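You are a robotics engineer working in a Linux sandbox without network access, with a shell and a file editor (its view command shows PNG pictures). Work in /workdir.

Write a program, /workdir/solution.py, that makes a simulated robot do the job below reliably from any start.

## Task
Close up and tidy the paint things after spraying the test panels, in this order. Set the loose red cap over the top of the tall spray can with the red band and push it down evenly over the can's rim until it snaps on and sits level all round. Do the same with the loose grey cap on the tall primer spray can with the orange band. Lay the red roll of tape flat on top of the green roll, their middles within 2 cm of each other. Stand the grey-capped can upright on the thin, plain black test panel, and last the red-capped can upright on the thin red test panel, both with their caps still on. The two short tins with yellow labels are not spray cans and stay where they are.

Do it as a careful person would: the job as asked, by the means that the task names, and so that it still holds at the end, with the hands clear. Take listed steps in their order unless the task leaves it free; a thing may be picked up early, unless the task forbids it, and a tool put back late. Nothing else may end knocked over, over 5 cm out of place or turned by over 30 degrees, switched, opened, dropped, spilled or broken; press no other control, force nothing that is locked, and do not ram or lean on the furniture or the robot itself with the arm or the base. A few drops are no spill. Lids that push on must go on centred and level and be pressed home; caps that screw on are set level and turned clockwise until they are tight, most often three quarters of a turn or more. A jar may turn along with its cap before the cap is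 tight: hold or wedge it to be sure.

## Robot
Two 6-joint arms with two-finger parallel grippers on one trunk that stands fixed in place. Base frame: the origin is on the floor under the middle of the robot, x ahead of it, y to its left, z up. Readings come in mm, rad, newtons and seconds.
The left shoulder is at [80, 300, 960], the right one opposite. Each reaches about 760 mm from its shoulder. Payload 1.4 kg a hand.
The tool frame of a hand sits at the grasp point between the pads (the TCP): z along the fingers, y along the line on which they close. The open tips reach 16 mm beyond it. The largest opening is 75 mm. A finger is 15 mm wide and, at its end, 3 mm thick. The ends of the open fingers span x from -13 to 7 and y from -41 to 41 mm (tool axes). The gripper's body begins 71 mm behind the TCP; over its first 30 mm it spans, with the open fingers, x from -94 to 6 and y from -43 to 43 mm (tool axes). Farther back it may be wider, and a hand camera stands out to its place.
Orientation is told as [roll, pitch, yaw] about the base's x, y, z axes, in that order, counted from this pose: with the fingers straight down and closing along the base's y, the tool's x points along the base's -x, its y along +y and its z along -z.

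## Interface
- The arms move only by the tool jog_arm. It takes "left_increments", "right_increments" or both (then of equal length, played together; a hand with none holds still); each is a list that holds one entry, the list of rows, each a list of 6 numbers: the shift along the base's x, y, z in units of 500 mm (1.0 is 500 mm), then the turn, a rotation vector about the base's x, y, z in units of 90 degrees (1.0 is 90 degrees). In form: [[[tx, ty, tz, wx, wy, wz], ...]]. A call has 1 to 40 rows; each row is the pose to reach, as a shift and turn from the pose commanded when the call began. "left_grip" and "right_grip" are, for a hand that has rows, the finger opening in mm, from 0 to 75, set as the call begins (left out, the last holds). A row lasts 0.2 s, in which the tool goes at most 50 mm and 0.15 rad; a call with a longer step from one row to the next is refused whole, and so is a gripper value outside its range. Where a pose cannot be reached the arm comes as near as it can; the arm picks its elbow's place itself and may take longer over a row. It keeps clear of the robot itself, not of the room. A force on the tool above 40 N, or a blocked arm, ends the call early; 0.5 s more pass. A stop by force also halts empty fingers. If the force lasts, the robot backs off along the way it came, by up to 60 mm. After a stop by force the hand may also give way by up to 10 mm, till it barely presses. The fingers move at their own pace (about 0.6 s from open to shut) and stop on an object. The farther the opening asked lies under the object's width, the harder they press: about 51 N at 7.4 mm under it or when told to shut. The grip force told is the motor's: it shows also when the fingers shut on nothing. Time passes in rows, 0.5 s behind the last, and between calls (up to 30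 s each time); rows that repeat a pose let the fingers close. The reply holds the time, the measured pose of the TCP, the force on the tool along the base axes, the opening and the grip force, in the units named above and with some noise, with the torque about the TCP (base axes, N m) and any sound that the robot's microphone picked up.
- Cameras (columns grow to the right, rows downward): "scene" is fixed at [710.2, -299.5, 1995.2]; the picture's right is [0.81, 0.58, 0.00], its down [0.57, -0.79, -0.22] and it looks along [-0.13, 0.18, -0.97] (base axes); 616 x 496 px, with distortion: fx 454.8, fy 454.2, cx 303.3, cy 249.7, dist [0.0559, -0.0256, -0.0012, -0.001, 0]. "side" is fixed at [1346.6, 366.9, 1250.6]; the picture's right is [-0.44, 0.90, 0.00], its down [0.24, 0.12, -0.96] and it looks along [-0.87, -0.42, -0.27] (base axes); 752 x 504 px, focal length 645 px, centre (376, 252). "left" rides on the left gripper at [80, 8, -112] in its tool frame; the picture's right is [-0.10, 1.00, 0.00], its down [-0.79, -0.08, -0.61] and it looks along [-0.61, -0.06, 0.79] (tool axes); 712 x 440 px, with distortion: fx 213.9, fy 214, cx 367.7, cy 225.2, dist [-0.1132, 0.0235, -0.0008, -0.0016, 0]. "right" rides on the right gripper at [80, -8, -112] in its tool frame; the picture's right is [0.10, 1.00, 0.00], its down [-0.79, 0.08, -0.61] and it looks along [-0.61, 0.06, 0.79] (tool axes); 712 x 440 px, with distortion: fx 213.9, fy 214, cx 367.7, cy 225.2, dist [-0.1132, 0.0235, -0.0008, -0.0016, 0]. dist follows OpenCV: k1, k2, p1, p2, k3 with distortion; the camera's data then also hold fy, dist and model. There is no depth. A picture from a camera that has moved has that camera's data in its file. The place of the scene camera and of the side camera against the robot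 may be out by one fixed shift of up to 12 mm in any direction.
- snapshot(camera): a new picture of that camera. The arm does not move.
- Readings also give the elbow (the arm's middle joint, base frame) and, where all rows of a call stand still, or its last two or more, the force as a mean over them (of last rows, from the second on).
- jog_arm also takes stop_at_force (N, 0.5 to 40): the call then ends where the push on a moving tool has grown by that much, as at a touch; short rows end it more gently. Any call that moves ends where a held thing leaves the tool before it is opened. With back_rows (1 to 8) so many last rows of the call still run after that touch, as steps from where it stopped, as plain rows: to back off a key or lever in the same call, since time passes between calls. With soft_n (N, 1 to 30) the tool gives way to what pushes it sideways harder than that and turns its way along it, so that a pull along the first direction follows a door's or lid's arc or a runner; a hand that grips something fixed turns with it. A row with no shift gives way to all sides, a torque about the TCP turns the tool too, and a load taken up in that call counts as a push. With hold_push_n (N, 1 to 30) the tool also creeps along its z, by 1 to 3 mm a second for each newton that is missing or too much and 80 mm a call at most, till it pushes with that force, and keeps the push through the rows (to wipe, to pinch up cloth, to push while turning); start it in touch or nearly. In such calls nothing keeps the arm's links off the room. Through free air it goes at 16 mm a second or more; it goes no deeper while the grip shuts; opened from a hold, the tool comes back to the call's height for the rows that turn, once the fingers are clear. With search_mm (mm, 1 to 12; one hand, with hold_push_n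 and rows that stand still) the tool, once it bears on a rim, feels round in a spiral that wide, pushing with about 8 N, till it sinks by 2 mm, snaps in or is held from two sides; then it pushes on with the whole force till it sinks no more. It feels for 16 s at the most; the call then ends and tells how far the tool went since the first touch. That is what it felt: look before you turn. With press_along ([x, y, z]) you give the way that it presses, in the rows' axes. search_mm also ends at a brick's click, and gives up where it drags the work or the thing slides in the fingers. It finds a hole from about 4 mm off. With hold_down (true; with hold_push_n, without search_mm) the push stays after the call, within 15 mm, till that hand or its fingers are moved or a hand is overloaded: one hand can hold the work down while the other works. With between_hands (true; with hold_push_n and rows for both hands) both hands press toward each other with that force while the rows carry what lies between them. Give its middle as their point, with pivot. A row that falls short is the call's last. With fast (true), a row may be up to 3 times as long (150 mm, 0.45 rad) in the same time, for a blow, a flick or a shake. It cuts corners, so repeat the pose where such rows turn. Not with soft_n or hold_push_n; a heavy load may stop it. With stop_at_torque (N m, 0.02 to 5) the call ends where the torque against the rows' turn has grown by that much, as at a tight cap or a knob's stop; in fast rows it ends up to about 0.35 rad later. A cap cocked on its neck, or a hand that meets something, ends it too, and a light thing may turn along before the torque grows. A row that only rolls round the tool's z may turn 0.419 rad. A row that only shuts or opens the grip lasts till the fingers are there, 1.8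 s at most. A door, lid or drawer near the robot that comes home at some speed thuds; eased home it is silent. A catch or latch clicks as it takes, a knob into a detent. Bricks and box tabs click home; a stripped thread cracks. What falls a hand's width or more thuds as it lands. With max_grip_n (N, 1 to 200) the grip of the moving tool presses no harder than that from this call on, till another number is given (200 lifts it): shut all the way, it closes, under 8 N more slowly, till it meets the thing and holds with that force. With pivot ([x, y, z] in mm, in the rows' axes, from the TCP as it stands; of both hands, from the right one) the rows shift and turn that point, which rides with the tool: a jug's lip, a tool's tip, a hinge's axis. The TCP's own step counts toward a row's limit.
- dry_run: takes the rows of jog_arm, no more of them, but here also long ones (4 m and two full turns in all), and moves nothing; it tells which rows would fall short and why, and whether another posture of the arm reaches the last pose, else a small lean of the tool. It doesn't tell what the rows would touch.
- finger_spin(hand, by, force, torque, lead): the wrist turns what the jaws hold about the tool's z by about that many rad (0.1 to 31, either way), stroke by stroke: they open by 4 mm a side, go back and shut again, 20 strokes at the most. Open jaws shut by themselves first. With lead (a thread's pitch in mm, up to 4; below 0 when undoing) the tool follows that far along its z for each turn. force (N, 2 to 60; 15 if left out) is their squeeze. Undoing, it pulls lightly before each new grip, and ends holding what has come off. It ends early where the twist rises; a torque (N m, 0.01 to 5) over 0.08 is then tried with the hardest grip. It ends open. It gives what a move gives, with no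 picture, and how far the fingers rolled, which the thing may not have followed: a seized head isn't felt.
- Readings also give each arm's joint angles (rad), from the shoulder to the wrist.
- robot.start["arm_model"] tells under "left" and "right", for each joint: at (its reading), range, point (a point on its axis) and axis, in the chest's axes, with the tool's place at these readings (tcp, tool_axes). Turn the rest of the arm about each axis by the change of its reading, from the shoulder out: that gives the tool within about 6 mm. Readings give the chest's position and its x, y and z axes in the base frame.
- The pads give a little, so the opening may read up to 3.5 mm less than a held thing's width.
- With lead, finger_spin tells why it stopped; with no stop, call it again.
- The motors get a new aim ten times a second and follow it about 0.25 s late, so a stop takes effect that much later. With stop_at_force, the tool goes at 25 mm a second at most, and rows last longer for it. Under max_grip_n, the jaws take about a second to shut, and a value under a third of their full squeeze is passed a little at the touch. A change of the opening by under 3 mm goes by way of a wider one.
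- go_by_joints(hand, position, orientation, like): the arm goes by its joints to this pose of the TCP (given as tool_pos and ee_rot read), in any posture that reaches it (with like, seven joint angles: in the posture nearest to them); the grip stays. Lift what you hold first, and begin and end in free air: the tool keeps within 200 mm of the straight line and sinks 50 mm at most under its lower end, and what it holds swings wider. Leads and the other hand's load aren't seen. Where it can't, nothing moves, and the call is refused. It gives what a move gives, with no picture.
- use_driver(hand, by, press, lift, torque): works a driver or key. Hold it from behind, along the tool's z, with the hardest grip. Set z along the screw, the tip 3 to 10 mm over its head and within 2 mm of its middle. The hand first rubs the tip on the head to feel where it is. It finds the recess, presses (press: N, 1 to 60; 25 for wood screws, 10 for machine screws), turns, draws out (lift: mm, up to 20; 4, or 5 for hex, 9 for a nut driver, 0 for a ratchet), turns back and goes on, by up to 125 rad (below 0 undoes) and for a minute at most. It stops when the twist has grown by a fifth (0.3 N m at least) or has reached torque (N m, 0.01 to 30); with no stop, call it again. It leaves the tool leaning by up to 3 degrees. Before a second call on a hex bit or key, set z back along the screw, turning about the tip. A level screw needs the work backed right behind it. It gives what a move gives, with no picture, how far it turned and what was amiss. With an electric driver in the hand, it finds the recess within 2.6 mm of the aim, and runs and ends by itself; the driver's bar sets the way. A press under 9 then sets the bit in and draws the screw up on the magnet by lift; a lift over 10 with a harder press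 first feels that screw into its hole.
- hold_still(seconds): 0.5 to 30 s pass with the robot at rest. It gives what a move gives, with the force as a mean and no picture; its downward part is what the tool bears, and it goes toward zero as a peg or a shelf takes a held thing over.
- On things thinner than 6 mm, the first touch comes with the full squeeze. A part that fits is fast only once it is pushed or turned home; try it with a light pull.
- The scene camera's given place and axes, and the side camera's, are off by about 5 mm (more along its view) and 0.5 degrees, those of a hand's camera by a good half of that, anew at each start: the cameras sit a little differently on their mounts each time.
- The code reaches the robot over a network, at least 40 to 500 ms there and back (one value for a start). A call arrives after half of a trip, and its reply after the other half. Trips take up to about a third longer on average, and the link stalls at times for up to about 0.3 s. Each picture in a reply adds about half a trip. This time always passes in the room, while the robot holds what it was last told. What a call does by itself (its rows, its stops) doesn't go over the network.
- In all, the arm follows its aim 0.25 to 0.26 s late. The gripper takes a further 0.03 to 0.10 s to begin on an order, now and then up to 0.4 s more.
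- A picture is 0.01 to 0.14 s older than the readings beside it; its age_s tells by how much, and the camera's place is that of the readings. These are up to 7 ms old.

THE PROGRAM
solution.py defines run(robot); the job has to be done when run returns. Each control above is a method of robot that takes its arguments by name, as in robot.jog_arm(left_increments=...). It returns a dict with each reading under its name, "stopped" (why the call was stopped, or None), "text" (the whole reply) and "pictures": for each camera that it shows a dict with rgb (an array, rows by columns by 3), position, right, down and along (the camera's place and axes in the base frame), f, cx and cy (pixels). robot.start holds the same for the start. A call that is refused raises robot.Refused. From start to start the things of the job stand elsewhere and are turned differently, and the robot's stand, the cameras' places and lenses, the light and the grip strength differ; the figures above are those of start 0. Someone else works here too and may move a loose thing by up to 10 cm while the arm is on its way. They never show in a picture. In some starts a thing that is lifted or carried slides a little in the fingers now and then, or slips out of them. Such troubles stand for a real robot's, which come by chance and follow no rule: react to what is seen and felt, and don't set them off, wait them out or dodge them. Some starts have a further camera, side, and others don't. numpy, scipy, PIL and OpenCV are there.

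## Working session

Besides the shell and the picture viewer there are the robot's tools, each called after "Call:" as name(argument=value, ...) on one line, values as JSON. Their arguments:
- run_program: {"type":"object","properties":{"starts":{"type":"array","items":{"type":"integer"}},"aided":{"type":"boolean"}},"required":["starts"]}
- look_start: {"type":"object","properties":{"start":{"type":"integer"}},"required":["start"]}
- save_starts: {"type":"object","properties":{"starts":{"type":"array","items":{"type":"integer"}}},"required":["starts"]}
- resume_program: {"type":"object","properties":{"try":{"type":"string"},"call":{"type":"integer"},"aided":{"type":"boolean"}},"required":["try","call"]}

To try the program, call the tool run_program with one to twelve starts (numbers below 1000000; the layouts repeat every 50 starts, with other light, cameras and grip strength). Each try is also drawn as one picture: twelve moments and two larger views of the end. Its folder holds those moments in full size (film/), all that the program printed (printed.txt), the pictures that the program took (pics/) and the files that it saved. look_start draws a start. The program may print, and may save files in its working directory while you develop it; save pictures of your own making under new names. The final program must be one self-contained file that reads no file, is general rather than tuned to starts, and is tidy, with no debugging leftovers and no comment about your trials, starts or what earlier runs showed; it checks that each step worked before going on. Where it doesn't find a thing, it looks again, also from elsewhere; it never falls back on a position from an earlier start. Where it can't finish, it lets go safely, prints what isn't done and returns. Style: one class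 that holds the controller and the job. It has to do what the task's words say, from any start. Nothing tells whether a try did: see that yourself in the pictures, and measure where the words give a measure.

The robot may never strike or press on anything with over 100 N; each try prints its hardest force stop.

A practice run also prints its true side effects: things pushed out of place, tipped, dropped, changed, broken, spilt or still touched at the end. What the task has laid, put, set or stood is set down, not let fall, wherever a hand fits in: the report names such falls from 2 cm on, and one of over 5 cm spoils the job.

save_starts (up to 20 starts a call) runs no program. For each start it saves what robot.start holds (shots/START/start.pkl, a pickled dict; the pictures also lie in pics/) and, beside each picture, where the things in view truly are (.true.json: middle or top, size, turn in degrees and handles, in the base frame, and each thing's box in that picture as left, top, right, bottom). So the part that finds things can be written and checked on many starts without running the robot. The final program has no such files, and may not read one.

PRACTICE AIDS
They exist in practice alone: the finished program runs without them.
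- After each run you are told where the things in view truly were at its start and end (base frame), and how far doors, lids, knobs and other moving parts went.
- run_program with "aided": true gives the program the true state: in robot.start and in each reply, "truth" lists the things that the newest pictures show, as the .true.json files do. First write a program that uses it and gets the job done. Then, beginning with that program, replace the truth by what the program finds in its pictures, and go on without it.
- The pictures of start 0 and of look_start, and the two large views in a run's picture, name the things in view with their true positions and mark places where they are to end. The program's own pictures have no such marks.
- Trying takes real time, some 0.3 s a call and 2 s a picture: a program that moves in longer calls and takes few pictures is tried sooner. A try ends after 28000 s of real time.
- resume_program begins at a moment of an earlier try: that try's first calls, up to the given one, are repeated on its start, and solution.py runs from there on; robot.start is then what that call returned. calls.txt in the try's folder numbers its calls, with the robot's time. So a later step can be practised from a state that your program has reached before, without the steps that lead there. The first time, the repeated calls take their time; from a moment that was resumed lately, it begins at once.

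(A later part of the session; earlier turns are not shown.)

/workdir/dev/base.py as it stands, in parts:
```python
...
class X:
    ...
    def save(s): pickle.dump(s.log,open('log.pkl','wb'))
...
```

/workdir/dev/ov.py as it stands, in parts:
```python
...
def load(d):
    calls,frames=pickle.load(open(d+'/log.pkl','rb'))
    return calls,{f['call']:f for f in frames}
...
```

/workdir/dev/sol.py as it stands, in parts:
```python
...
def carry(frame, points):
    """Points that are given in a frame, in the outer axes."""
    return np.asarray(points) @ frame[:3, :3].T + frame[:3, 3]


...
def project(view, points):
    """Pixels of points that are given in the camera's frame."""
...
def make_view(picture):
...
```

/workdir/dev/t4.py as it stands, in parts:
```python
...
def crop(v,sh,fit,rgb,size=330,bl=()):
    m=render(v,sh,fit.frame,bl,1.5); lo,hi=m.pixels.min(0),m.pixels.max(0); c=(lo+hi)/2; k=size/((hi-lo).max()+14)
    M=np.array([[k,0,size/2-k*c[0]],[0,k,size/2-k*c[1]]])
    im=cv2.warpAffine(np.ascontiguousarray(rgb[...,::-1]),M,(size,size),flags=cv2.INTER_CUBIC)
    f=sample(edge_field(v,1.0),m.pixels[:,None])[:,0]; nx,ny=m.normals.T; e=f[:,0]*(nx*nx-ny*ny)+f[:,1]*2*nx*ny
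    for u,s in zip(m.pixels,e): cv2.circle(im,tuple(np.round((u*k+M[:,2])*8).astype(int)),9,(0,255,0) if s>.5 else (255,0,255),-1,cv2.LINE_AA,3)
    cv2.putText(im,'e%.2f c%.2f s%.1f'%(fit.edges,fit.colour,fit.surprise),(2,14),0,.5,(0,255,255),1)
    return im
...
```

Call:
run_program(starts=[40,41,42,43,44,45,46,47,48,49])

```text
start 40: the program ran to its end; ended at 356 s after 174 calls; force stops 0; side effects: none; picture: runs/044_start40/film.png
truly, at the start (base frame, mm): spray can middle [516.0, -5.0, 939.0], turned -11.0 degrees; spray can middle [578.0, -105.0, 939.0], turned 62.0 degrees; insulating tape middle [443.0, -482.0, 859.0], turned -38.0 degrees; insulating tape middle [519.0, -363.0, 859.0], turned 165.0 degrees; paint test panel middle [642.0, -493.0, 852.0], turned 132.0 degrees; paint test panel middle [600.0, 430.0, 852.0], turned 44.0 degrees; small wax polish tin middle [620.0, -270.0, 886.0], turned -90.0 degrees; lid middle [620.0, -270.0, 948.0], turned -90.0 degrees; small wax polish tin middle [620.0, 150.0, 886.0], turned -90.0 degrees; lid middle [620.0, 150.0, 948.0], turned -90.0 degrees; calibration tile middle [720.0, 340.0, 854.0], turned -88.0 degrees; read button middle [735.0, 442.0, 919.0], slid to -0.0 (shut 0.0, open 3.0); gloss meter middle [735.0, 470.0, 883.0], turned -90.0 degrees; orange polishing pad middle [826.0, -396.0, 969.0], turned -90.0 degrees; yellow backing plate middle [826.0, -396.0, 985.0], turned to 0.0 degrees (shut 0.0, open 360.0)
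truly, at the end (base frame, mm): spray can middle [599.0, 432.0, 944.0], turned 37.0 degrees; spray can middle [640.0, -493.0, 944.0], turned 23.0 degrees; insulating tape middle [516.0, -362.0, 878.0], turned -21.0 degrees; insulating tape middle [519.0, -363.0, 859.0], turned 165.0 degrees; paint test panel middle [642.0, -493.0, 852.0], turned 132.0 degrees; paint test panel middle [600.0, 430.0, 852.0], turned 44.0 degrees; lid middle [599.0, 432.0, 1028.0], turned -61.0 degrees; small wax polish tin middle [620.0, -270.0, 886.0], turned -90.0 degrees; small wax polish tin middle [620.0, 150.0, 886.0], turned -90.0 degrees; lid middle [640.0, -493.0, 1028.0], turned -112.0 degrees; calibration tile middle [720.0, 340.0, 854.0], turned -88.0 degrees
truly, parts that move: read button slides from 0 (shut) to 3 (open) mm: -0 at the start, -0 to -0 on the way, -0 at the end; yellow backing plate turns from 0 (shut) to 360 (open) degrees: 0 at the start, 0 to 0 on the way, 0 at the end; clear button slides from 0 (shut) to 3 (open) mm: -0 at the start, -0 to -0 on the way, -0 at the end; speed dial turns from 0 (shut) to 100 (open) degrees: 50 at the start, 50 to 50 on the way, 50 at the end; polisher switch slides from 0 (shut) to 10 (open) mm: -0 at the start, -0 to -0 on the way, -0 at the end; lamp test button slides from 0 (shut) to 3 (open) mm: -0 at the start, -0 to -0 on the way, -0 at the end
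Both cans are capped and on their panels; the tapes are stacked.

start 41: the program ran to its end; ended at 286 s after 170 calls; force stops 0; side effects: none; picture: runs/044_start41/film.png
truly, at the start (base frame, mm): spray can middle [537.0, 60.0, 939.0], turned -18.0 degrees; spray can middle [489.0, -55.0, 939.0], turned 48.0 degrees; insulating tape middle [452.0, -424.0, 859.0], turned 146.0 degrees; insulating tape middle [416.0, -217.0, 859.0], turned -113.0 degrees; paint test panel middle [606.0, -460.0, 852.0], turned -43.0 degrees; paint test panel middle [524.0, 367.0, 852.0], turned 145.0 degrees; small wax polish tin middle [570.0, 250.0, 886.0], turned -90.0 degrees; lid middle [570.0, 250.0, 948.0], turned -90.0 degrees; small wax polish tin middle [570.0, -170.0, 886.0], turned -90.0 degrees; lid middle [570.0, -170.0, 948.0], turned -90.0 degrees; calibration tile middle [670.0, 440.0, 854.0], turned -88.0 degrees; read button middle [685.0, 542.0, 919.0], slid to -0.0 (shut 0.0, open 3.0); orange polishing pad middle [776.0, -296.0, 969.0], turned -90.0 degrees; yellow backing plate middle [776.0, -296.0, 985.0], turned to 0.0 degrees (shut 0.0, open 360.0); gloss meter middle [685.0, 570.0, 883.0], turned -90.0 degrees; rotary polisher middle [779.0, -289.0, 1076.0], turned -121.0 degrees
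truly, at the end (base frame, mm): spray can middle [524.0, 368.0, 944.0], turned 18.0 degrees; spray can middle [607.0, -463.0, 944.0], turned 2.0 degrees; insulating tape middle [415.0, -216.0, 878.0], turned 177.0 degrees; insulating tape middle [416.0, -217.0, 859.0], turned -113.0 degrees; paint test panel middle [606.0, -460.0, 852.0], turned -43.0 degrees; paint test panel middle [524.0, 367.0, 852.0], turned 145.0 degrees; lid middle [524.0, 368.0, 1028.0], turned -76.0 degrees; small wax polish tin middle [570.0, 250.0, 886.0], turned -90.0 degrees; small wax polish tin middle [570.0, -170.0, 886.0], turned -90.0 degrees; lid middle [607.0, -463.0, 1028.0], turned -121.0 degrees; calibration tile middle [670.0, 440.0, 854.0], turned -88.0 degrees; rotary polisher middle [779.0, -289.0, 1076.0], turned -121.0 degrees; battery pack middle [774.0, -295.0, 1172.0], turned -121.0 degrees; yellow backing plate middle [776.0, -296.0, 985.0], turned to 0.0 degrees (shut 0.0, open 360.0)
truly, parts that move: read button slides from 0 (shut) to 3 (open) mm: -0 at the start, -0 to -0 on the way, -0 at the end; yellow backing plate turns from 0 (shut) to 360 (open) degrees: 0 at the start, 0 to 0 on the way, 0 at the end; clear button slides from 0 (shut) to 3 (open) mm: -0 at the start, -0 to -0 on the way, -0 at the end; emergency stop slides from 0 (shut) to 6 (open) mm: 0 at the start, 0 to 0 on the way, 0 at the end
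Both cans are capped and on their panels; the tapes are stacked.

start 42: the program ran to its end; ended at 326 s after 182 calls; force stops 0; side effects: none; picture: runs/044_start42/film.png
truly, at the start (base frame, mm): spray can middle [539.0, 94.0, 939.0], turned 67.0 degrees; spray can middle [519.0, -59.0, 939.0], turned 123.0 degrees; insulating tape middle [395.0, -418.0, 859.0], turned 166.0 degrees; insulating tape middle [453.0, -247.0, 859.0], turned -90.0 degrees; paint test panel middle [593.0, -468.0, 852.0], turned 173.0 degrees; paint test panel middle [531.0, 444.0, 852.0], turned 76.0 degrees; small wax polish tin middle [570.0, -220.0, 886.0], turned -90.0 degrees; small wax polish tin middle [570.0, 200.0, 886.0], turned -90.0 degrees; lid middle [570.0, -220.0, 948.0], turned -90.0 degrees; lid middle [570.0, 200.0, 948.0], turned -90.0 degrees; calibration tile middle [670.0, 390.0, 854.0], turned -88.0 degrees; read button middle [685.0, 492.0, 919.0], slid to -0.0 (shut 0.0, open 3.0); gloss meter middle [685.0, 520.0, 883.0], turned -90.0 degrees; orange polishing pad middle [776.0, -346.0, 969.0], turned -90.0 degrees; yellow backing plate middle [776.0, -346.0, 985.0], turned to 0.0 degrees (shut 0.0, open 360.0); rotary polisher middle [779.0, -339.0, 1076.0], turned -121.0 degrees
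truly, at the end (base frame, mm): spray can middle [534.0, 445.0, 944.0], turned 107.0 degrees; spray can middle [593.0, -468.0, 944.0], turned 78.0 degrees; insulating tape middle [451.0, -247.0, 878.0], turned -167.0 degrees; insulating tape middle [453.0, -247.0, 859.0], turned -90.0 degrees; paint test panel middle [593.0, -468.0, 852.0], turned 173.0 degrees; paint test panel middle [531.0, 444.0, 852.0], turned 76.0 degrees; lid middle [534.0, 445.0, 1028.0], turned -54.0 degrees; small wax polish tin middle [570.0, 200.0, 886.0], turned -90.0 degrees; small wax polish tin middle [570.0, -220.0, 886.0], turned -90.0 degrees; lid middle [593.0, -468.0, 1028.0], turned -116.0 degrees; calibration tile middle [670.0, 390.0, 854.0], turned -88.0 degrees; rotary polisher middle [779.0, -339.0, 1076.0], turned -121.0 degrees; read button middle [685.0, 492.0, 919.0], slid to -0.0 (shut 0.0, open 3.0); battery pack middle [774.0, -345.0, 1172.0], turned -121.0 degrees; yellow backing plate middle [776.0, -346.0, 985.0], turned to 0.0 degrees (shut 0.0, open 360.0)
truly, parts that move: read button slides from 0 (shut) to 3 (open) mm: -0 at the start, -0 to -0 on the way, -0 at the end; yellow backing plate turns from 0 (shut) to 360 (open) degrees: 0 at the start, 0 to 0 on the way, 0 at the end; clear button slides from 0 (shut) to 3 (open) mm: -0 at the start, -0 to -0 on the way, -0 at the end; speed dial turns from 0 (shut) to 100 (open) degrees: 50 at the start, 50 to 50 on the way, 50 at the end; polisher switch slides from 0 (shut) to 10 (open) mm: -0 at the start, -0 to -0 on the way, -0 at the end; emergency stop slides from 0 (shut) to 6 (open) mm: 0 at the start, 0 to 0 on the way, 0 at the end
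Both cans are capped and on their panels; the tapes are stacked.

start 43: the program ran to its end; ended at 298 s after 175 calls; force stops 0; side effects: none; picture: runs/044_start43/film.png
truly, at the start (base frame, mm): spray can middle [531.0, 33.0, 939.0], turned 128.0 degrees; spray can middle [566.0, -122.0, 939.0], turned -110.0 degrees; insulating tape middle [513.0, -426.0, 859.0], turned -175.0 degrees; insulating tape middle [482.0, -269.0, 859.0], turned -154.0 degrees; paint test panel middle [649.0, -407.0, 852.0], turned 49.0 degrees; paint test panel middle [595.0, 310.0, 852.0], turned 94.0 degrees; small wax polish tin middle [620.0, -270.0, 886.0], turned -90.0 degrees; lid middle [620.0, -270.0, 948.0], turned -90.0 degrees; small wax polish tin middle [620.0, 150.0, 886.0], turned -90.0 degrees; lid middle [620.0, 150.0, 948.0], turned -90.0 degrees; calibration tile middle [720.0, 340.0, 854.0], turned -88.0 degrees; read button middle [735.0, 442.0, 919.0], slid to -0.0 (shut 0.0, open 3.0); gloss meter middle [735.0, 470.0, 883.0], turned -90.0 degrees; orange polishing pad middle [826.0, -396.0, 969.0], turned -90.0 degrees
truly, at the end (base frame, mm): spray can middle [598.0, 310.0, 944.0], turned 158.0 degrees; spray can middle [650.0, -407.0, 944.0], turned -140.0 degrees; insulating tape middle [477.0, -270.0, 878.0], turned -155.0 degrees; insulating tape middle [482.0, -269.0, 859.0], turned -154.0 degrees; paint test panel middle [649.0, -407.0, 852.0], turned 49.0 degrees; paint test panel middle [595.0, 310.0, 852.0], turned 94.0 degrees; lid middle [598.0, 310.0, 1028.0], turned -75.0 degrees; lid middle [650.0, -407.0, 1028.0], turned -103.0 degrees; small wax polish tin middle [620.0, -270.0, 886.0], turned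 -90.0 degrees; small wax polish tin middle [620.0, 150.0, 886.0], turned -90.0 degrees; calibration tile middle [720.0, 340.0, 854.0], turned -88.0 degrees
truly, parts that move: read button slides from 0 (shut) to 3 (open) mm: -0 at the start, -0 to -0 on the way, -0 at the end; clear button slides from 0 (shut) to 3 (open) mm: -0 at the start, -0 to -0 on the way, -0 at the end; emergency stop slides from 0 (shut) to 6 (open) mm: 0 at the start, 0 to 0 on the way, 0 at the end; yellow backing plate turns from 0 (shut) to 360 (open) degrees: 0 at the start, 0 to 0 on the way, 0 at the end
Both cans are capped and on their panels; the tapes are stacked.

start 44: the program ran to its end; ended at 357 s after 174 calls; force stops 0; side effects: none; picture: runs/044_start44/film.png
truly, at the start (base frame, mm): spray can middle [688.0, 80.0, 939.0], turned -111.0 degrees; spray can middle [694.0, -45.0, 939.0], turned 143.0 degrees; insulating tape middle [522.0, -480.0, 859.0], turned -60.0 degrees; insulating tape middle [526.0, -170.0, 859.0], turned -85.0 degrees; paint test panel middle [662.0, -401.0, 852.0], turned -43.0 degrees; paint test panel middle [586.0, 402.0, 852.0], turned 94.0 degrees; small wax polish tin middle [670.0, -220.0, 886.0], turned -90.0 degrees; small wax polish tin middle [670.0, 200.0, 886.0], turned -90.0 degrees; lid middle [670.0, -220.0, 948.0], turned -90.0 degrees; lid middle [670.0, 200.0, 948.0], turned -90.0 degrees; calibration tile middle [770.0, 390.0, 854.0], turned -88.0 degrees; read button middle [785.0, 492.0, 919.0], slid to -0.0 (shut 0.0, open 3.0); gloss meter middle [785.0, 520.0, 883.0], turned -90.0 degrees
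truly, at the end (base frame, mm): spray can middle [588.0, 403.0, 944.0], turned -86.0 degrees; spray can middle [664.0, -402.0, 944.0], turned 120.0 degrees; insulating tape middle [521.0, -170.0, 878.0], turned -24.0 degrees; insulating tape middle [526.0, -170.0, 859.0], turned -85.0 degrees; paint test panel middle [662.0, -401.0, 852.0], turned -43.0 degrees; paint test panel middle [586.0, 402.0, 852.0], turned 94.0 degrees; lid middle [588.0, 402.0, 1028.0], turned -75.0 degrees; lid middle [664.0, -402.0, 1028.0], turned -99.0 degrees; small wax polish tin middle [670.0, -220.0, 886.0], turned -90.0 degrees; small wax polish tin middle [670.0, 200.0, 886.0], turned -90.0 degrees
truly, parts that move: read button slides from 0 (shut) to 3 (open) mm: -0 at the start, -0 to -0 on the way, -0 at the end; clear button slides from 0 (shut) to 3 (open) mm: -0 at the start, -0 to -0 on the way, -0 at the end; emergency stop slides from 0 (shut) to 6 (open) mm: 0 at the start, 0 to 0 on the way, 0 at the end; yellow backing plate turns from 0 (shut) to 360 (open) degrees: 0 at the start, 0 to 0 on the way, 0 at the end
Both cans are capped and on their panels; the tapes are stacked.

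start 45: the program ran to its end; ended at 296 s after 173 calls; force stops 0; side effects: none; picture: runs/044_start45/film.png
truly, at the start (base frame, mm): spray can middle [530.0, 21.0, 939.0], turned -81.0 degrees; spray can middle [534.0, -100.0, 939.0], turned -52.0 degrees; insulating tape middle [468.0, -476.0, 859.0], turned -48.0 degrees; insulating tape middle [452.0, -375.0, 859.0], turned -76.0 degrees; paint test panel middle [659.0, -408.0, 852.0], turned 2.0 degrees; paint test panel middle [608.0, 330.0, 852.0], turned -160.0 degrees; small wax polish tin middle [620.0, -220.0, 886.0], turned -90.0 degrees; small wax polish tin middle [620.0, 200.0, 886.0], turned -90.0 degrees; lid middle [620.0, -220.0, 948.0], turned -90.0 degrees; lid middle [620.0, 200.0, 948.0], turned -90.0 degrees; calibration tile middle [720.0, 390.0, 854.0], turned -88.0 degrees; read button middle [735.0, 492.0, 919.0], slid to -0.0 (shut 0.0, open 3.0); gloss meter middle [735.0, 520.0, 883.0], turned -90.0 degrees; orange polishing pad middle [826.0, -346.0, 969.0], turned -90.0 degrees; yellow backing plate middle [826.0, -346.0, 985.0], turned to 0.0 degrees (shut 0.0, open 360.0)
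truly, at the end (base frame, mm): spray can middle [607.0, 330.0, 944.0], turned -47.0 degrees; spray can middle [659.0, -411.0, 944.0], turned -87.0 degrees; insulating tape middle [449.0, -374.0, 878.0], turned -35.0 degrees; insulating tape middle [452.0, -375.0, 859.0], turned -76.0 degrees; paint test panel middle [659.0, -408.0, 852.0], turned 2.0 degrees; paint test panel middle [608.0, 330.0, 852.0], turned -160.0 degrees; lid middle [607.0, 330.0, 1028.0], turned -76.0 degrees; small wax polish tin middle [620.0, -220.0, 886.0], turned -90.0 degrees; small wax polish tin middle [620.0, 200.0, 886.0], turned -90.0 degrees; lid middle [659.0, -411.0, 1028.0], turned -110.0 degrees
truly, parts that move: read button slides from 0 (shut) to 3 (open) mm: -0 at the start, -0 to -0 on the way, -0 at the end; yellow backing plate turns from 0 (shut) to 360 (open) degrees: 0 at the start, 0 to 0 on the way, 0 at the end; clear button slides from 0 (shut) to 3 (open) mm: -0 at the start, -0 to -0 on the way, -0 at the end; emergency stop slides from 0 (shut) to 6 (open) mm: 0 at the start, 0 to 0 on the way, 0 at the end
Both cans are capped and on their panels; the tapes are stacked.

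start 46: the program ran to its end; ended at 296 s after 179 calls; force stops 0; side effects: none; picture: runs/044_start46/film.png
truly, at the start (base frame, mm): spray can middle [546.0, 90.0, 939.0], turned -81.0 degrees; spray can middle [612.0, -99.0, 939.0], turned -137.0 degrees; insulating tape middle [501.0, -413.0, 859.0], turned -80.0 degrees; insulating tape middle [513.0, -170.0, 859.0], turned -103.0 degrees; paint test panel middle [659.0, -423.0, 852.0], turned -147.0 degrees; paint test panel middle [566.0, 411.0, 852.0], turned -41.0 degrees; small wax polish tin middle [620.0, -220.0, 886.0], turned -90.0 degrees; lid middle [620.0, -220.0, 948.0], turned -90.0 degrees; small wax polish tin middle [620.0, 200.0, 886.0], turned -90.0 degrees; lid middle [620.0, 200.0, 948.0], turned -90.0 degrees; calibration tile middle [720.0, 390.0, 854.0], turned -88.0 degrees; read button middle [735.0, 492.0, 919.0], slid to -0.0 (shut 0.0, open 3.0); gloss meter middle [735.0, 520.0, 883.0], turned -90.0 degrees; orange polishing pad middle [826.0, -346.0, 969.0], turned -90.0 degrees; yellow backing plate middle [826.0, -346.0, 985.0], turned to 0.0 degrees (shut 0.0, open 360.0)
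truly, at the end (base frame, mm): spray can middle [568.0, 412.0, 944.0], turned -45.0 degrees; spray can middle [661.0, -423.0, 944.0], turned -144.0 degrees; insulating tape middle [508.0, -170.0, 878.0], turned -50.0 degrees; insulating tape middle [513.0, -170.0, 859.0], turned -103.0 degrees; paint test panel middle [659.0, -423.0, 852.0], turned -147.0 degrees; paint test panel middle [566.0, 411.0, 852.0], turned -41.0 degrees; lid middle [568.0, 412.0, 1028.0], turned -69.0 degrees; small wax polish tin middle [620.0, 200.0, 886.0], turned -90.0 degrees; small wax polish tin middle [620.0, -220.0, 886.0], turned -90.0 degrees; lid middle [661.0, -423.0, 1028.0], turned -86.0 degrees
truly, parts that move: read button slides from 0 (shut) to 3 (open) mm: -0 at the start, -0 to -0 on the way, -0 at the end; yellow backing plate turns from 0 (shut) to 360 (open) degrees: 0 at the start, 0 to 0 on the way, 0 at the end; clear button slides from 0 (shut) to 3 (open) mm: -0 at the start, -0 to -0 on the way, -0 at the end; speed dial turns from 0 (shut) to 100 (open) degrees: 50 at the start, 50 to 50 on the way, 50 at the end; emergency stop slides from 0 (shut) to 6 (open) mm: 0 at the start, 0 to 0 on the way, 0 at the end
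Both cans are capped and on their panels; the tapes are stacked.

start 47: the program ran to its end; ended at 401 s after 179 calls; force stops 0; side effects: none; picture: runs/044_start47/film.png
truly, at the start (base frame, mm): spray can middle [512.0, 108.0, 939.0], turned 136.0 degrees; spray can middle [473.0, -25.0, 939.0], turned -96.0 degrees; insulating tape middle [396.0, -297.0, 859.0], turned -59.0 degrees; insulating tape middle [474.0, -155.0, 859.0], turned 84.0 degrees; paint test panel middle [530.0, -420.0, 852.0], turned -82.0 degrees; paint test panel middle [521.0, 384.0, 852.0], turned -70.0 degrees; small wax polish tin middle [570.0, 250.0, 886.0], turned -90.0 degrees; lid middle [570.0, 250.0, 948.0], turned -90.0 degrees; small wax polish tin middle [570.0, -170.0, 886.0], turned -90.0 degrees; lid middle [570.0, -170.0, 948.0], turned -90.0 degrees; calibration tile middle [670.0, 440.0, 854.0], turned -88.0 degrees; read button middle [685.0, 542.0, 919.0], slid to -0.0 (shut 0.0, open 3.0); orange polishing pad middle [776.0, -296.0, 969.0], turned -90.0 degrees; yellow backing plate middle [776.0, -296.0, 985.0], turned to 0.0 degrees (shut 0.0, open 360.0); gloss meter middle [685.0, 570.0, 883.0], turned -90.0 degrees; rotary polisher middle [779.0, -289.0, 1076.0], turned -121.0 degrees
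truly, at the end (base frame, mm): spray can middle [522.0, 384.0, 944.0], turned 169.0 degrees; spray can middle [531.0, -421.0, 944.0], turned -144.0 degrees; insulating tape middle [472.0, -154.0, 878.0], turned -40.0 degrees; insulating tape middle [474.0, -155.0, 859.0], turned 84.0 degrees; paint test panel middle [530.0, -420.0, 852.0], turned -82.0 degrees; paint test panel middle [521.0, 384.0, 852.0], turned -70.0 degrees; lid middle [522.0, 384.0, 1028.0], turned -74.0 degrees; lid middle [531.0, -421.0, 1028.0], turned -118.0 degrees; small wax polish tin middle [570.0, 250.0, 886.0], turned -90.0 degrees; small wax polish tin middle [570.0, -170.0, 886.0], turned -90.0 degrees; rotary polisher middle [779.0, -289.0, 1076.0], turned -121.0 degrees; calibration tile middle [670.0, 440.0, 854.0], turned -88.0 degrees; battery pack middle [774.0, -295.0, 1172.0], turned -121.0 degrees; yellow backing plate middle [776.0, -296.0, 985.0], turned to 0.0 degrees (shut 0.0, open 360.0); orange polishing pad middle [776.0, -296.0, 969.0], turned -90.0 degrees
truly, parts that move: read button slides from 0 (shut) to 3 (open) mm: -0 at the start, -0 to -0 on the way, -0 at the end; yellow backing plate turns from 0 (shut) to 360 (open) degrees: 0 at the start, 0 to 0 on the way, 0 at the end; clear button slides from 0 (shut) to 3 (open) mm: -0 at the start, -0 to -0 on the way, -0 at the end; speed dial turns from 0 (shut) to 100 (open) degrees: 50 at the start, 50 to 50 on the way, 50 at the end; polisher switch slides from 0 (shut) to 10 (open) mm: -0 at the start, -0 to -0 on the way, -0 at the end; emergency stop slides from 0 (shut) to 6 (open) mm: 0 at the start, 0 to 0 on the way, 0 at the end
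Both cans are capped and on their panels; the tapes are stacked.

start 48: the program ran to its end; ended at 336 s after 190 calls; force stops 0; side effects: none; picture: runs/044_start48/film.png
truly, at the start (base frame, mm): spray can middle [632.0, 28.0, 939.0], turned -118.0 degrees; spray can middle [616.0, -113.0, 939.0], turned -41.0 degrees; insulating tape middle [485.0, -403.0, 859.0], turned -88.0 degrees; insulating tape middle [480.0, -244.0, 859.0], turned -87.0 degrees; paint test panel middle [658.0, -395.0, 852.0], turned 58.0 degrees; paint test panel middle [579.0, 359.0, 852.0], turned -4.0 degrees; small wax polish tin middle [620.0, -220.0, 886.0], turned -90.0 degrees; lid middle [620.0, -220.0, 948.0], turned -90.0 degrees; small wax polish tin middle [620.0, 200.0, 886.0], turned -90.0 degrees; lid middle [620.0, 200.0, 948.0], turned -90.0 degrees; calibration tile middle [720.0, 390.0, 854.0], turned -88.0 degrees; read button middle [735.0, 492.0, 919.0], slid to -0.0 (shut 0.0, open 3.0); gloss meter middle [735.0, 520.0, 883.0], turned -90.0 degrees; orange polishing pad middle [826.0, -346.0, 969.0], turned -90.0 degrees; yellow backing plate middle [826.0, -346.0, 985.0], turned to 0.0 degrees (shut 0.0, open 360.0)
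truly, at the end (base frame, mm): spray can middle [581.0, 360.0, 944.0], turned -90.0 degrees; spray can middle [661.0, -396.0, 944.0], turned -69.0 degrees; insulating tape middle [477.0, -244.0, 878.0], turned -67.0 degrees; insulating tape middle [480.0, -244.0, 859.0], turned -87.0 degrees; paint test panel middle [658.0, -395.0, 852.0], turned 58.0 degrees; paint test panel middle [579.0, 359.0, 852.0], turned -4.0 degrees; lid middle [581.0, 360.0, 1028.0], turned -76.0 degrees; small wax polish tin middle [620.0, 200.0, 886.0], turned -90.0 degrees; lid middle [661.0, -396.0, 1028.0], turned -115.0 degrees; small wax polish tin middle [620.0, -220.0, 886.0], turned -90.0 degrees
truly, parts that move: read button slides from 0 (shut) to 3 (open) mm: -0 at the start, -0 to -0 on the way, -0 at the end; yellow backing plate turns from 0 (shut) to 360 (open) degrees: 0 at the start, 0 to 0 on the way, 0 at the end; clear button slides from 0 (shut) to 3 (open) mm: -0 at the start, -0 to -0 on the way, -0 at the end; emergency stop slides from 0 (shut) to 6 (open) mm: 0 at the start, 0 to 0 on the way, 0 at the end
Setback: the red can has slid down in the fingers.
Both cans are capped and on their panels; the tapes are stacked.

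start 49: the program ran to its end; ended at 311 s after 178 calls; force stops 0; side effects: none; picture: runs/044_start49/film.png
truly, at the start (base frame, mm): spray can middle [570.0, 53.0, 939.0], turned -58.0 degrees; spray can middle [648.0, -51.0, 939.0], turned 10.0 degrees; insulating tape middle [440.0, -375.0, 859.0], turned -29.0 degrees; insulating tape middle [475.0, -267.0, 859.0], turned -50.0 degrees; paint test panel middle [653.0, -341.0, 852.0], turned -165.0 degrees; paint test panel middle [553.0, 406.0, 852.0], turned -38.0 degrees; small wax polish tin middle [620.0, -220.0, 886.0], turned -90.0 degrees; small wax polish tin middle [620.0, 200.0, 886.0], turned -90.0 degrees; lid middle [620.0, -220.0, 948.0], turned -90.0 degrees; lid middle [620.0, 200.0, 948.0], turned -90.0 degrees; calibration tile middle [720.0, 390.0, 854.0], turned -88.0 degrees; read button middle [735.0, 492.0, 919.0], slid to -0.0 (shut 0.0, open 3.0); gloss meter middle [735.0, 520.0, 883.0], turned -90.0 degrees; orange polishing pad middle [826.0, -346.0, 969.0], turned -90.0 degrees; yellow backing plate middle [826.0, -346.0, 985.0], turned to 0.0 degrees (shut 0.0, open 360.0)
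truly, at the end (base frame, mm): spray can middle [556.0, 408.0, 944.0], turned -19.0 degrees; spray can middle [653.0, -341.0, 944.0], turned -17.0 degrees; insulating tape middle [472.0, -268.0, 878.0], turned -13.0 degrees; insulating tape middle [475.0, -267.0, 859.0], turned -50.0 degrees; paint test panel middle [653.0, -341.0, 852.0], turned -165.0 degrees; paint test panel middle [553.0, 406.0, 852.0], turned -37.0 degrees; lid middle [556.0, 408.0, 1028.0], turned -68.0 degrees; lid middle [653.0, -341.0, 1028.0], turned -102.0 degrees; small wax polish tin middle [620.0, -220.0, 886.0], turned -90.0 degrees; small wax polish tin middle [620.0, 200.0, 886.0], turned -90.0 degrees
truly, parts that move: read button slides from 0 (shut) to 3 (open) mm: -0 at the start, -0 to -0 on the way, -0 at the end; yellow backing plate turns from 0 (shut) to 360 (open) degrees: 0 at the start, 0 to 0 on the way, 0 at the end; clear button slides from 0 (shut) to 3 (open) mm: -0 at the start, -0 to -0 on the way, -0 at the end; lamp test button slides from 0 (shut) to 3 (open) mm: -0 at the start, -0 to -0 on the way, -0 at the end
Both cans are capped and on their panels; the tapes are stacked.
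```

```bash
cd /workdir && cmp solution.py runs/044_start40/solution.py && echo unchanged && python - <<'EOF'
import glob,json,numpy as np,cv2,sys
sys.path.insert(0,'dev')
from sol import make_view,project,carry,inv
from PIL import Image,ImageDraw
P={40:((599,432),(640,-493),(519,-363)),41:((524,368),(607,-463),(416,-217)),42:((534,445),(593,-468),(453,-247)),43:((598,310),(650,-407),(482,-269)),44:((588,403),(664,-402),(526,-170)),45:((607,330),(659,-411),(452,-375)),46:((568,412),(661,-423),(513,-170)),47:((522,384),(531,-421),(474,-155)),48:((581,360),(661,-396),(480,-244)),49:((556,408),(653,-341),(475,-267))}
M=Image.new('RGB',(6*230,5*270),'white')
for n,(s,pl) in enumerate(P.items()):
    for k,(cam,xy,z,h) in enumerate(zip(('left','right','right'),pl,(950,950,870),(165,165,70))):
        f=sorted(glob.glob(f'runs/044_start{s}/pics/*_{cam}.png'))[-1]; p=json.load(open(f[:-3]+'json')); im=Image.open(f).convert('RGB'); p['rgb']=np.array(im)
        v=make_view(p); c=carry(inv(v.given),[*xy,z]); u,w=project(v,c); r=h*v.focal[0]/c[2]
        t=im.crop((int(u-r*.85),int(w-r),int(u+r*.85),int(w+r))).resize((226,266),Image.LANCZOS); ImageDraw.Draw(t).text((4,4),str(s),fill='blue')
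        M.paste(t,((n%2*3+k)*230,n//2*270))
M.save('view/final_ends.png')
EOF
```

```text
unchanged
```

View /workdir/view/final_ends.png

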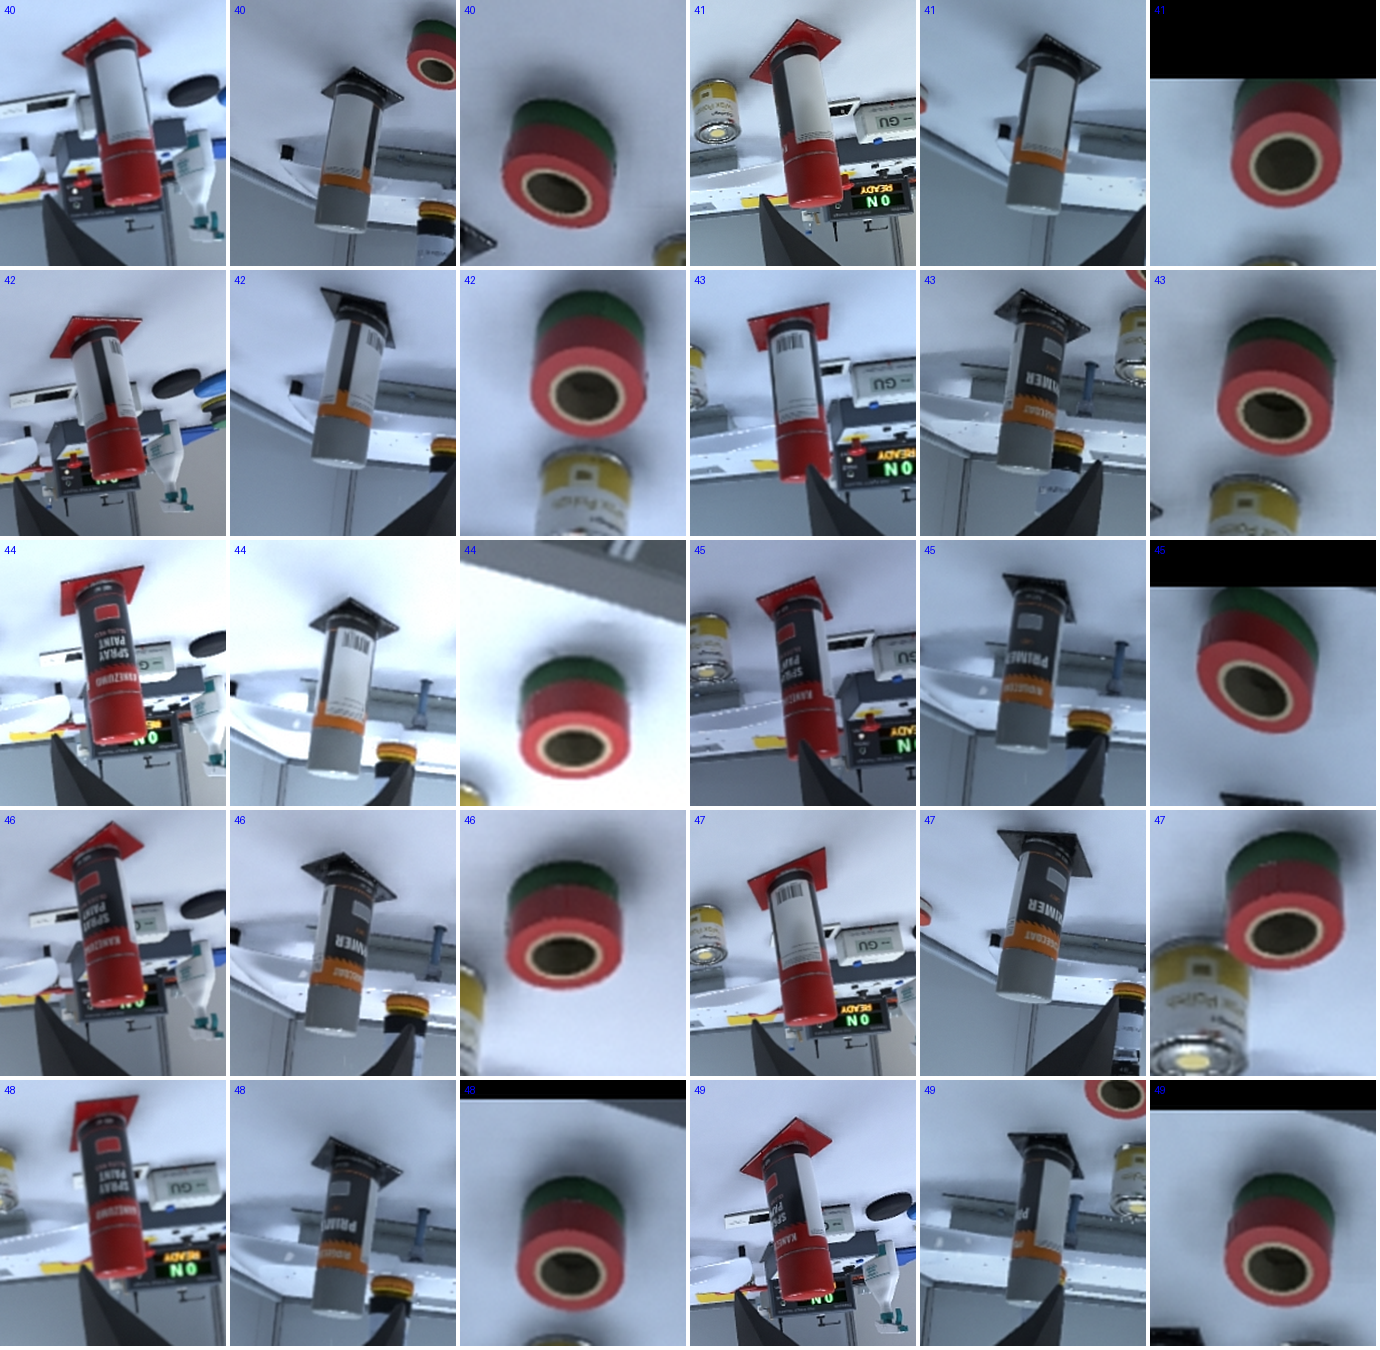

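View /workdir/runs/044_start48/film.png

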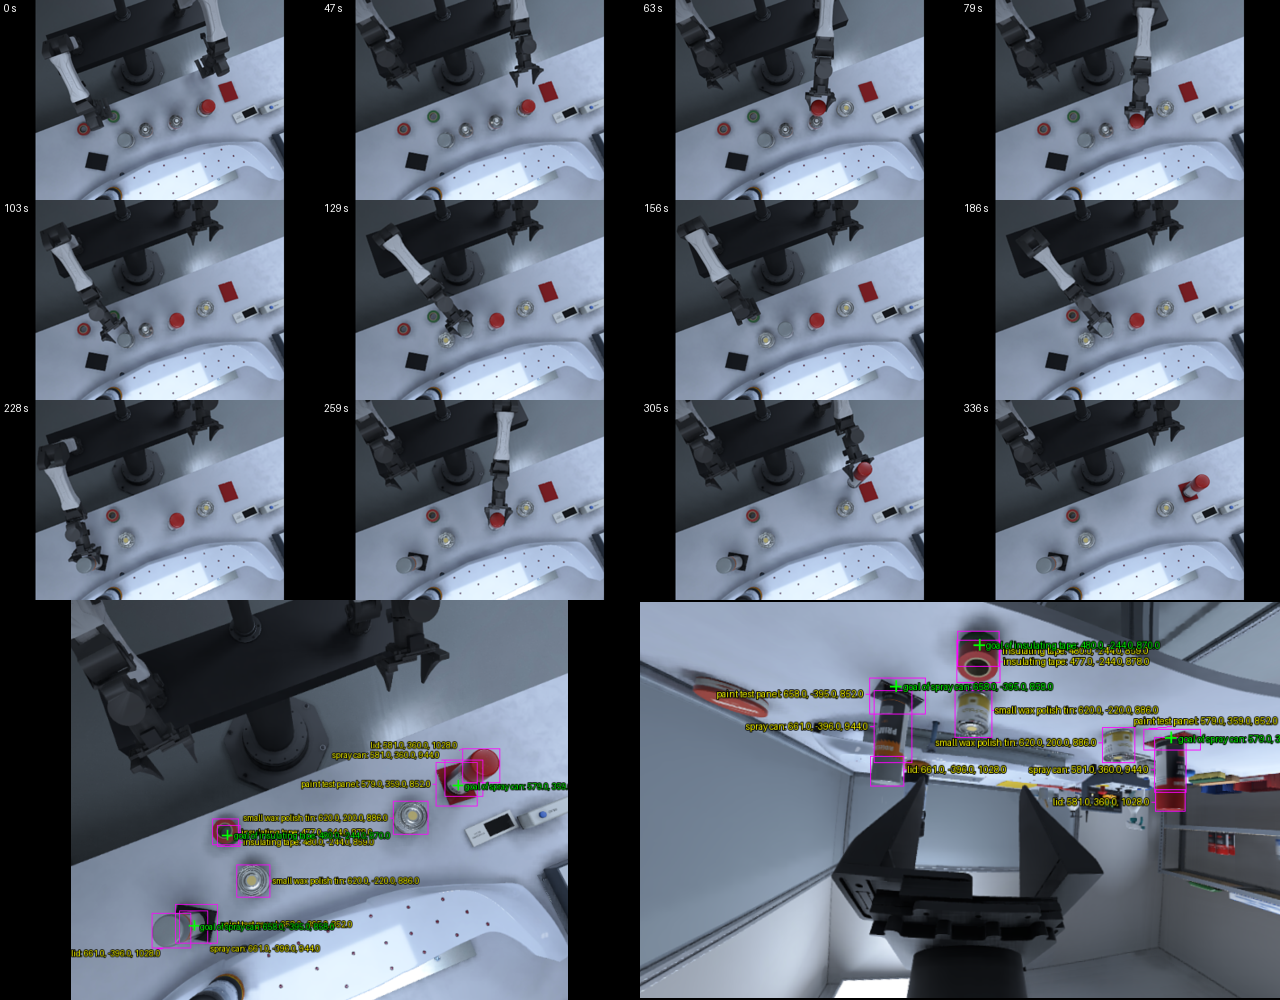

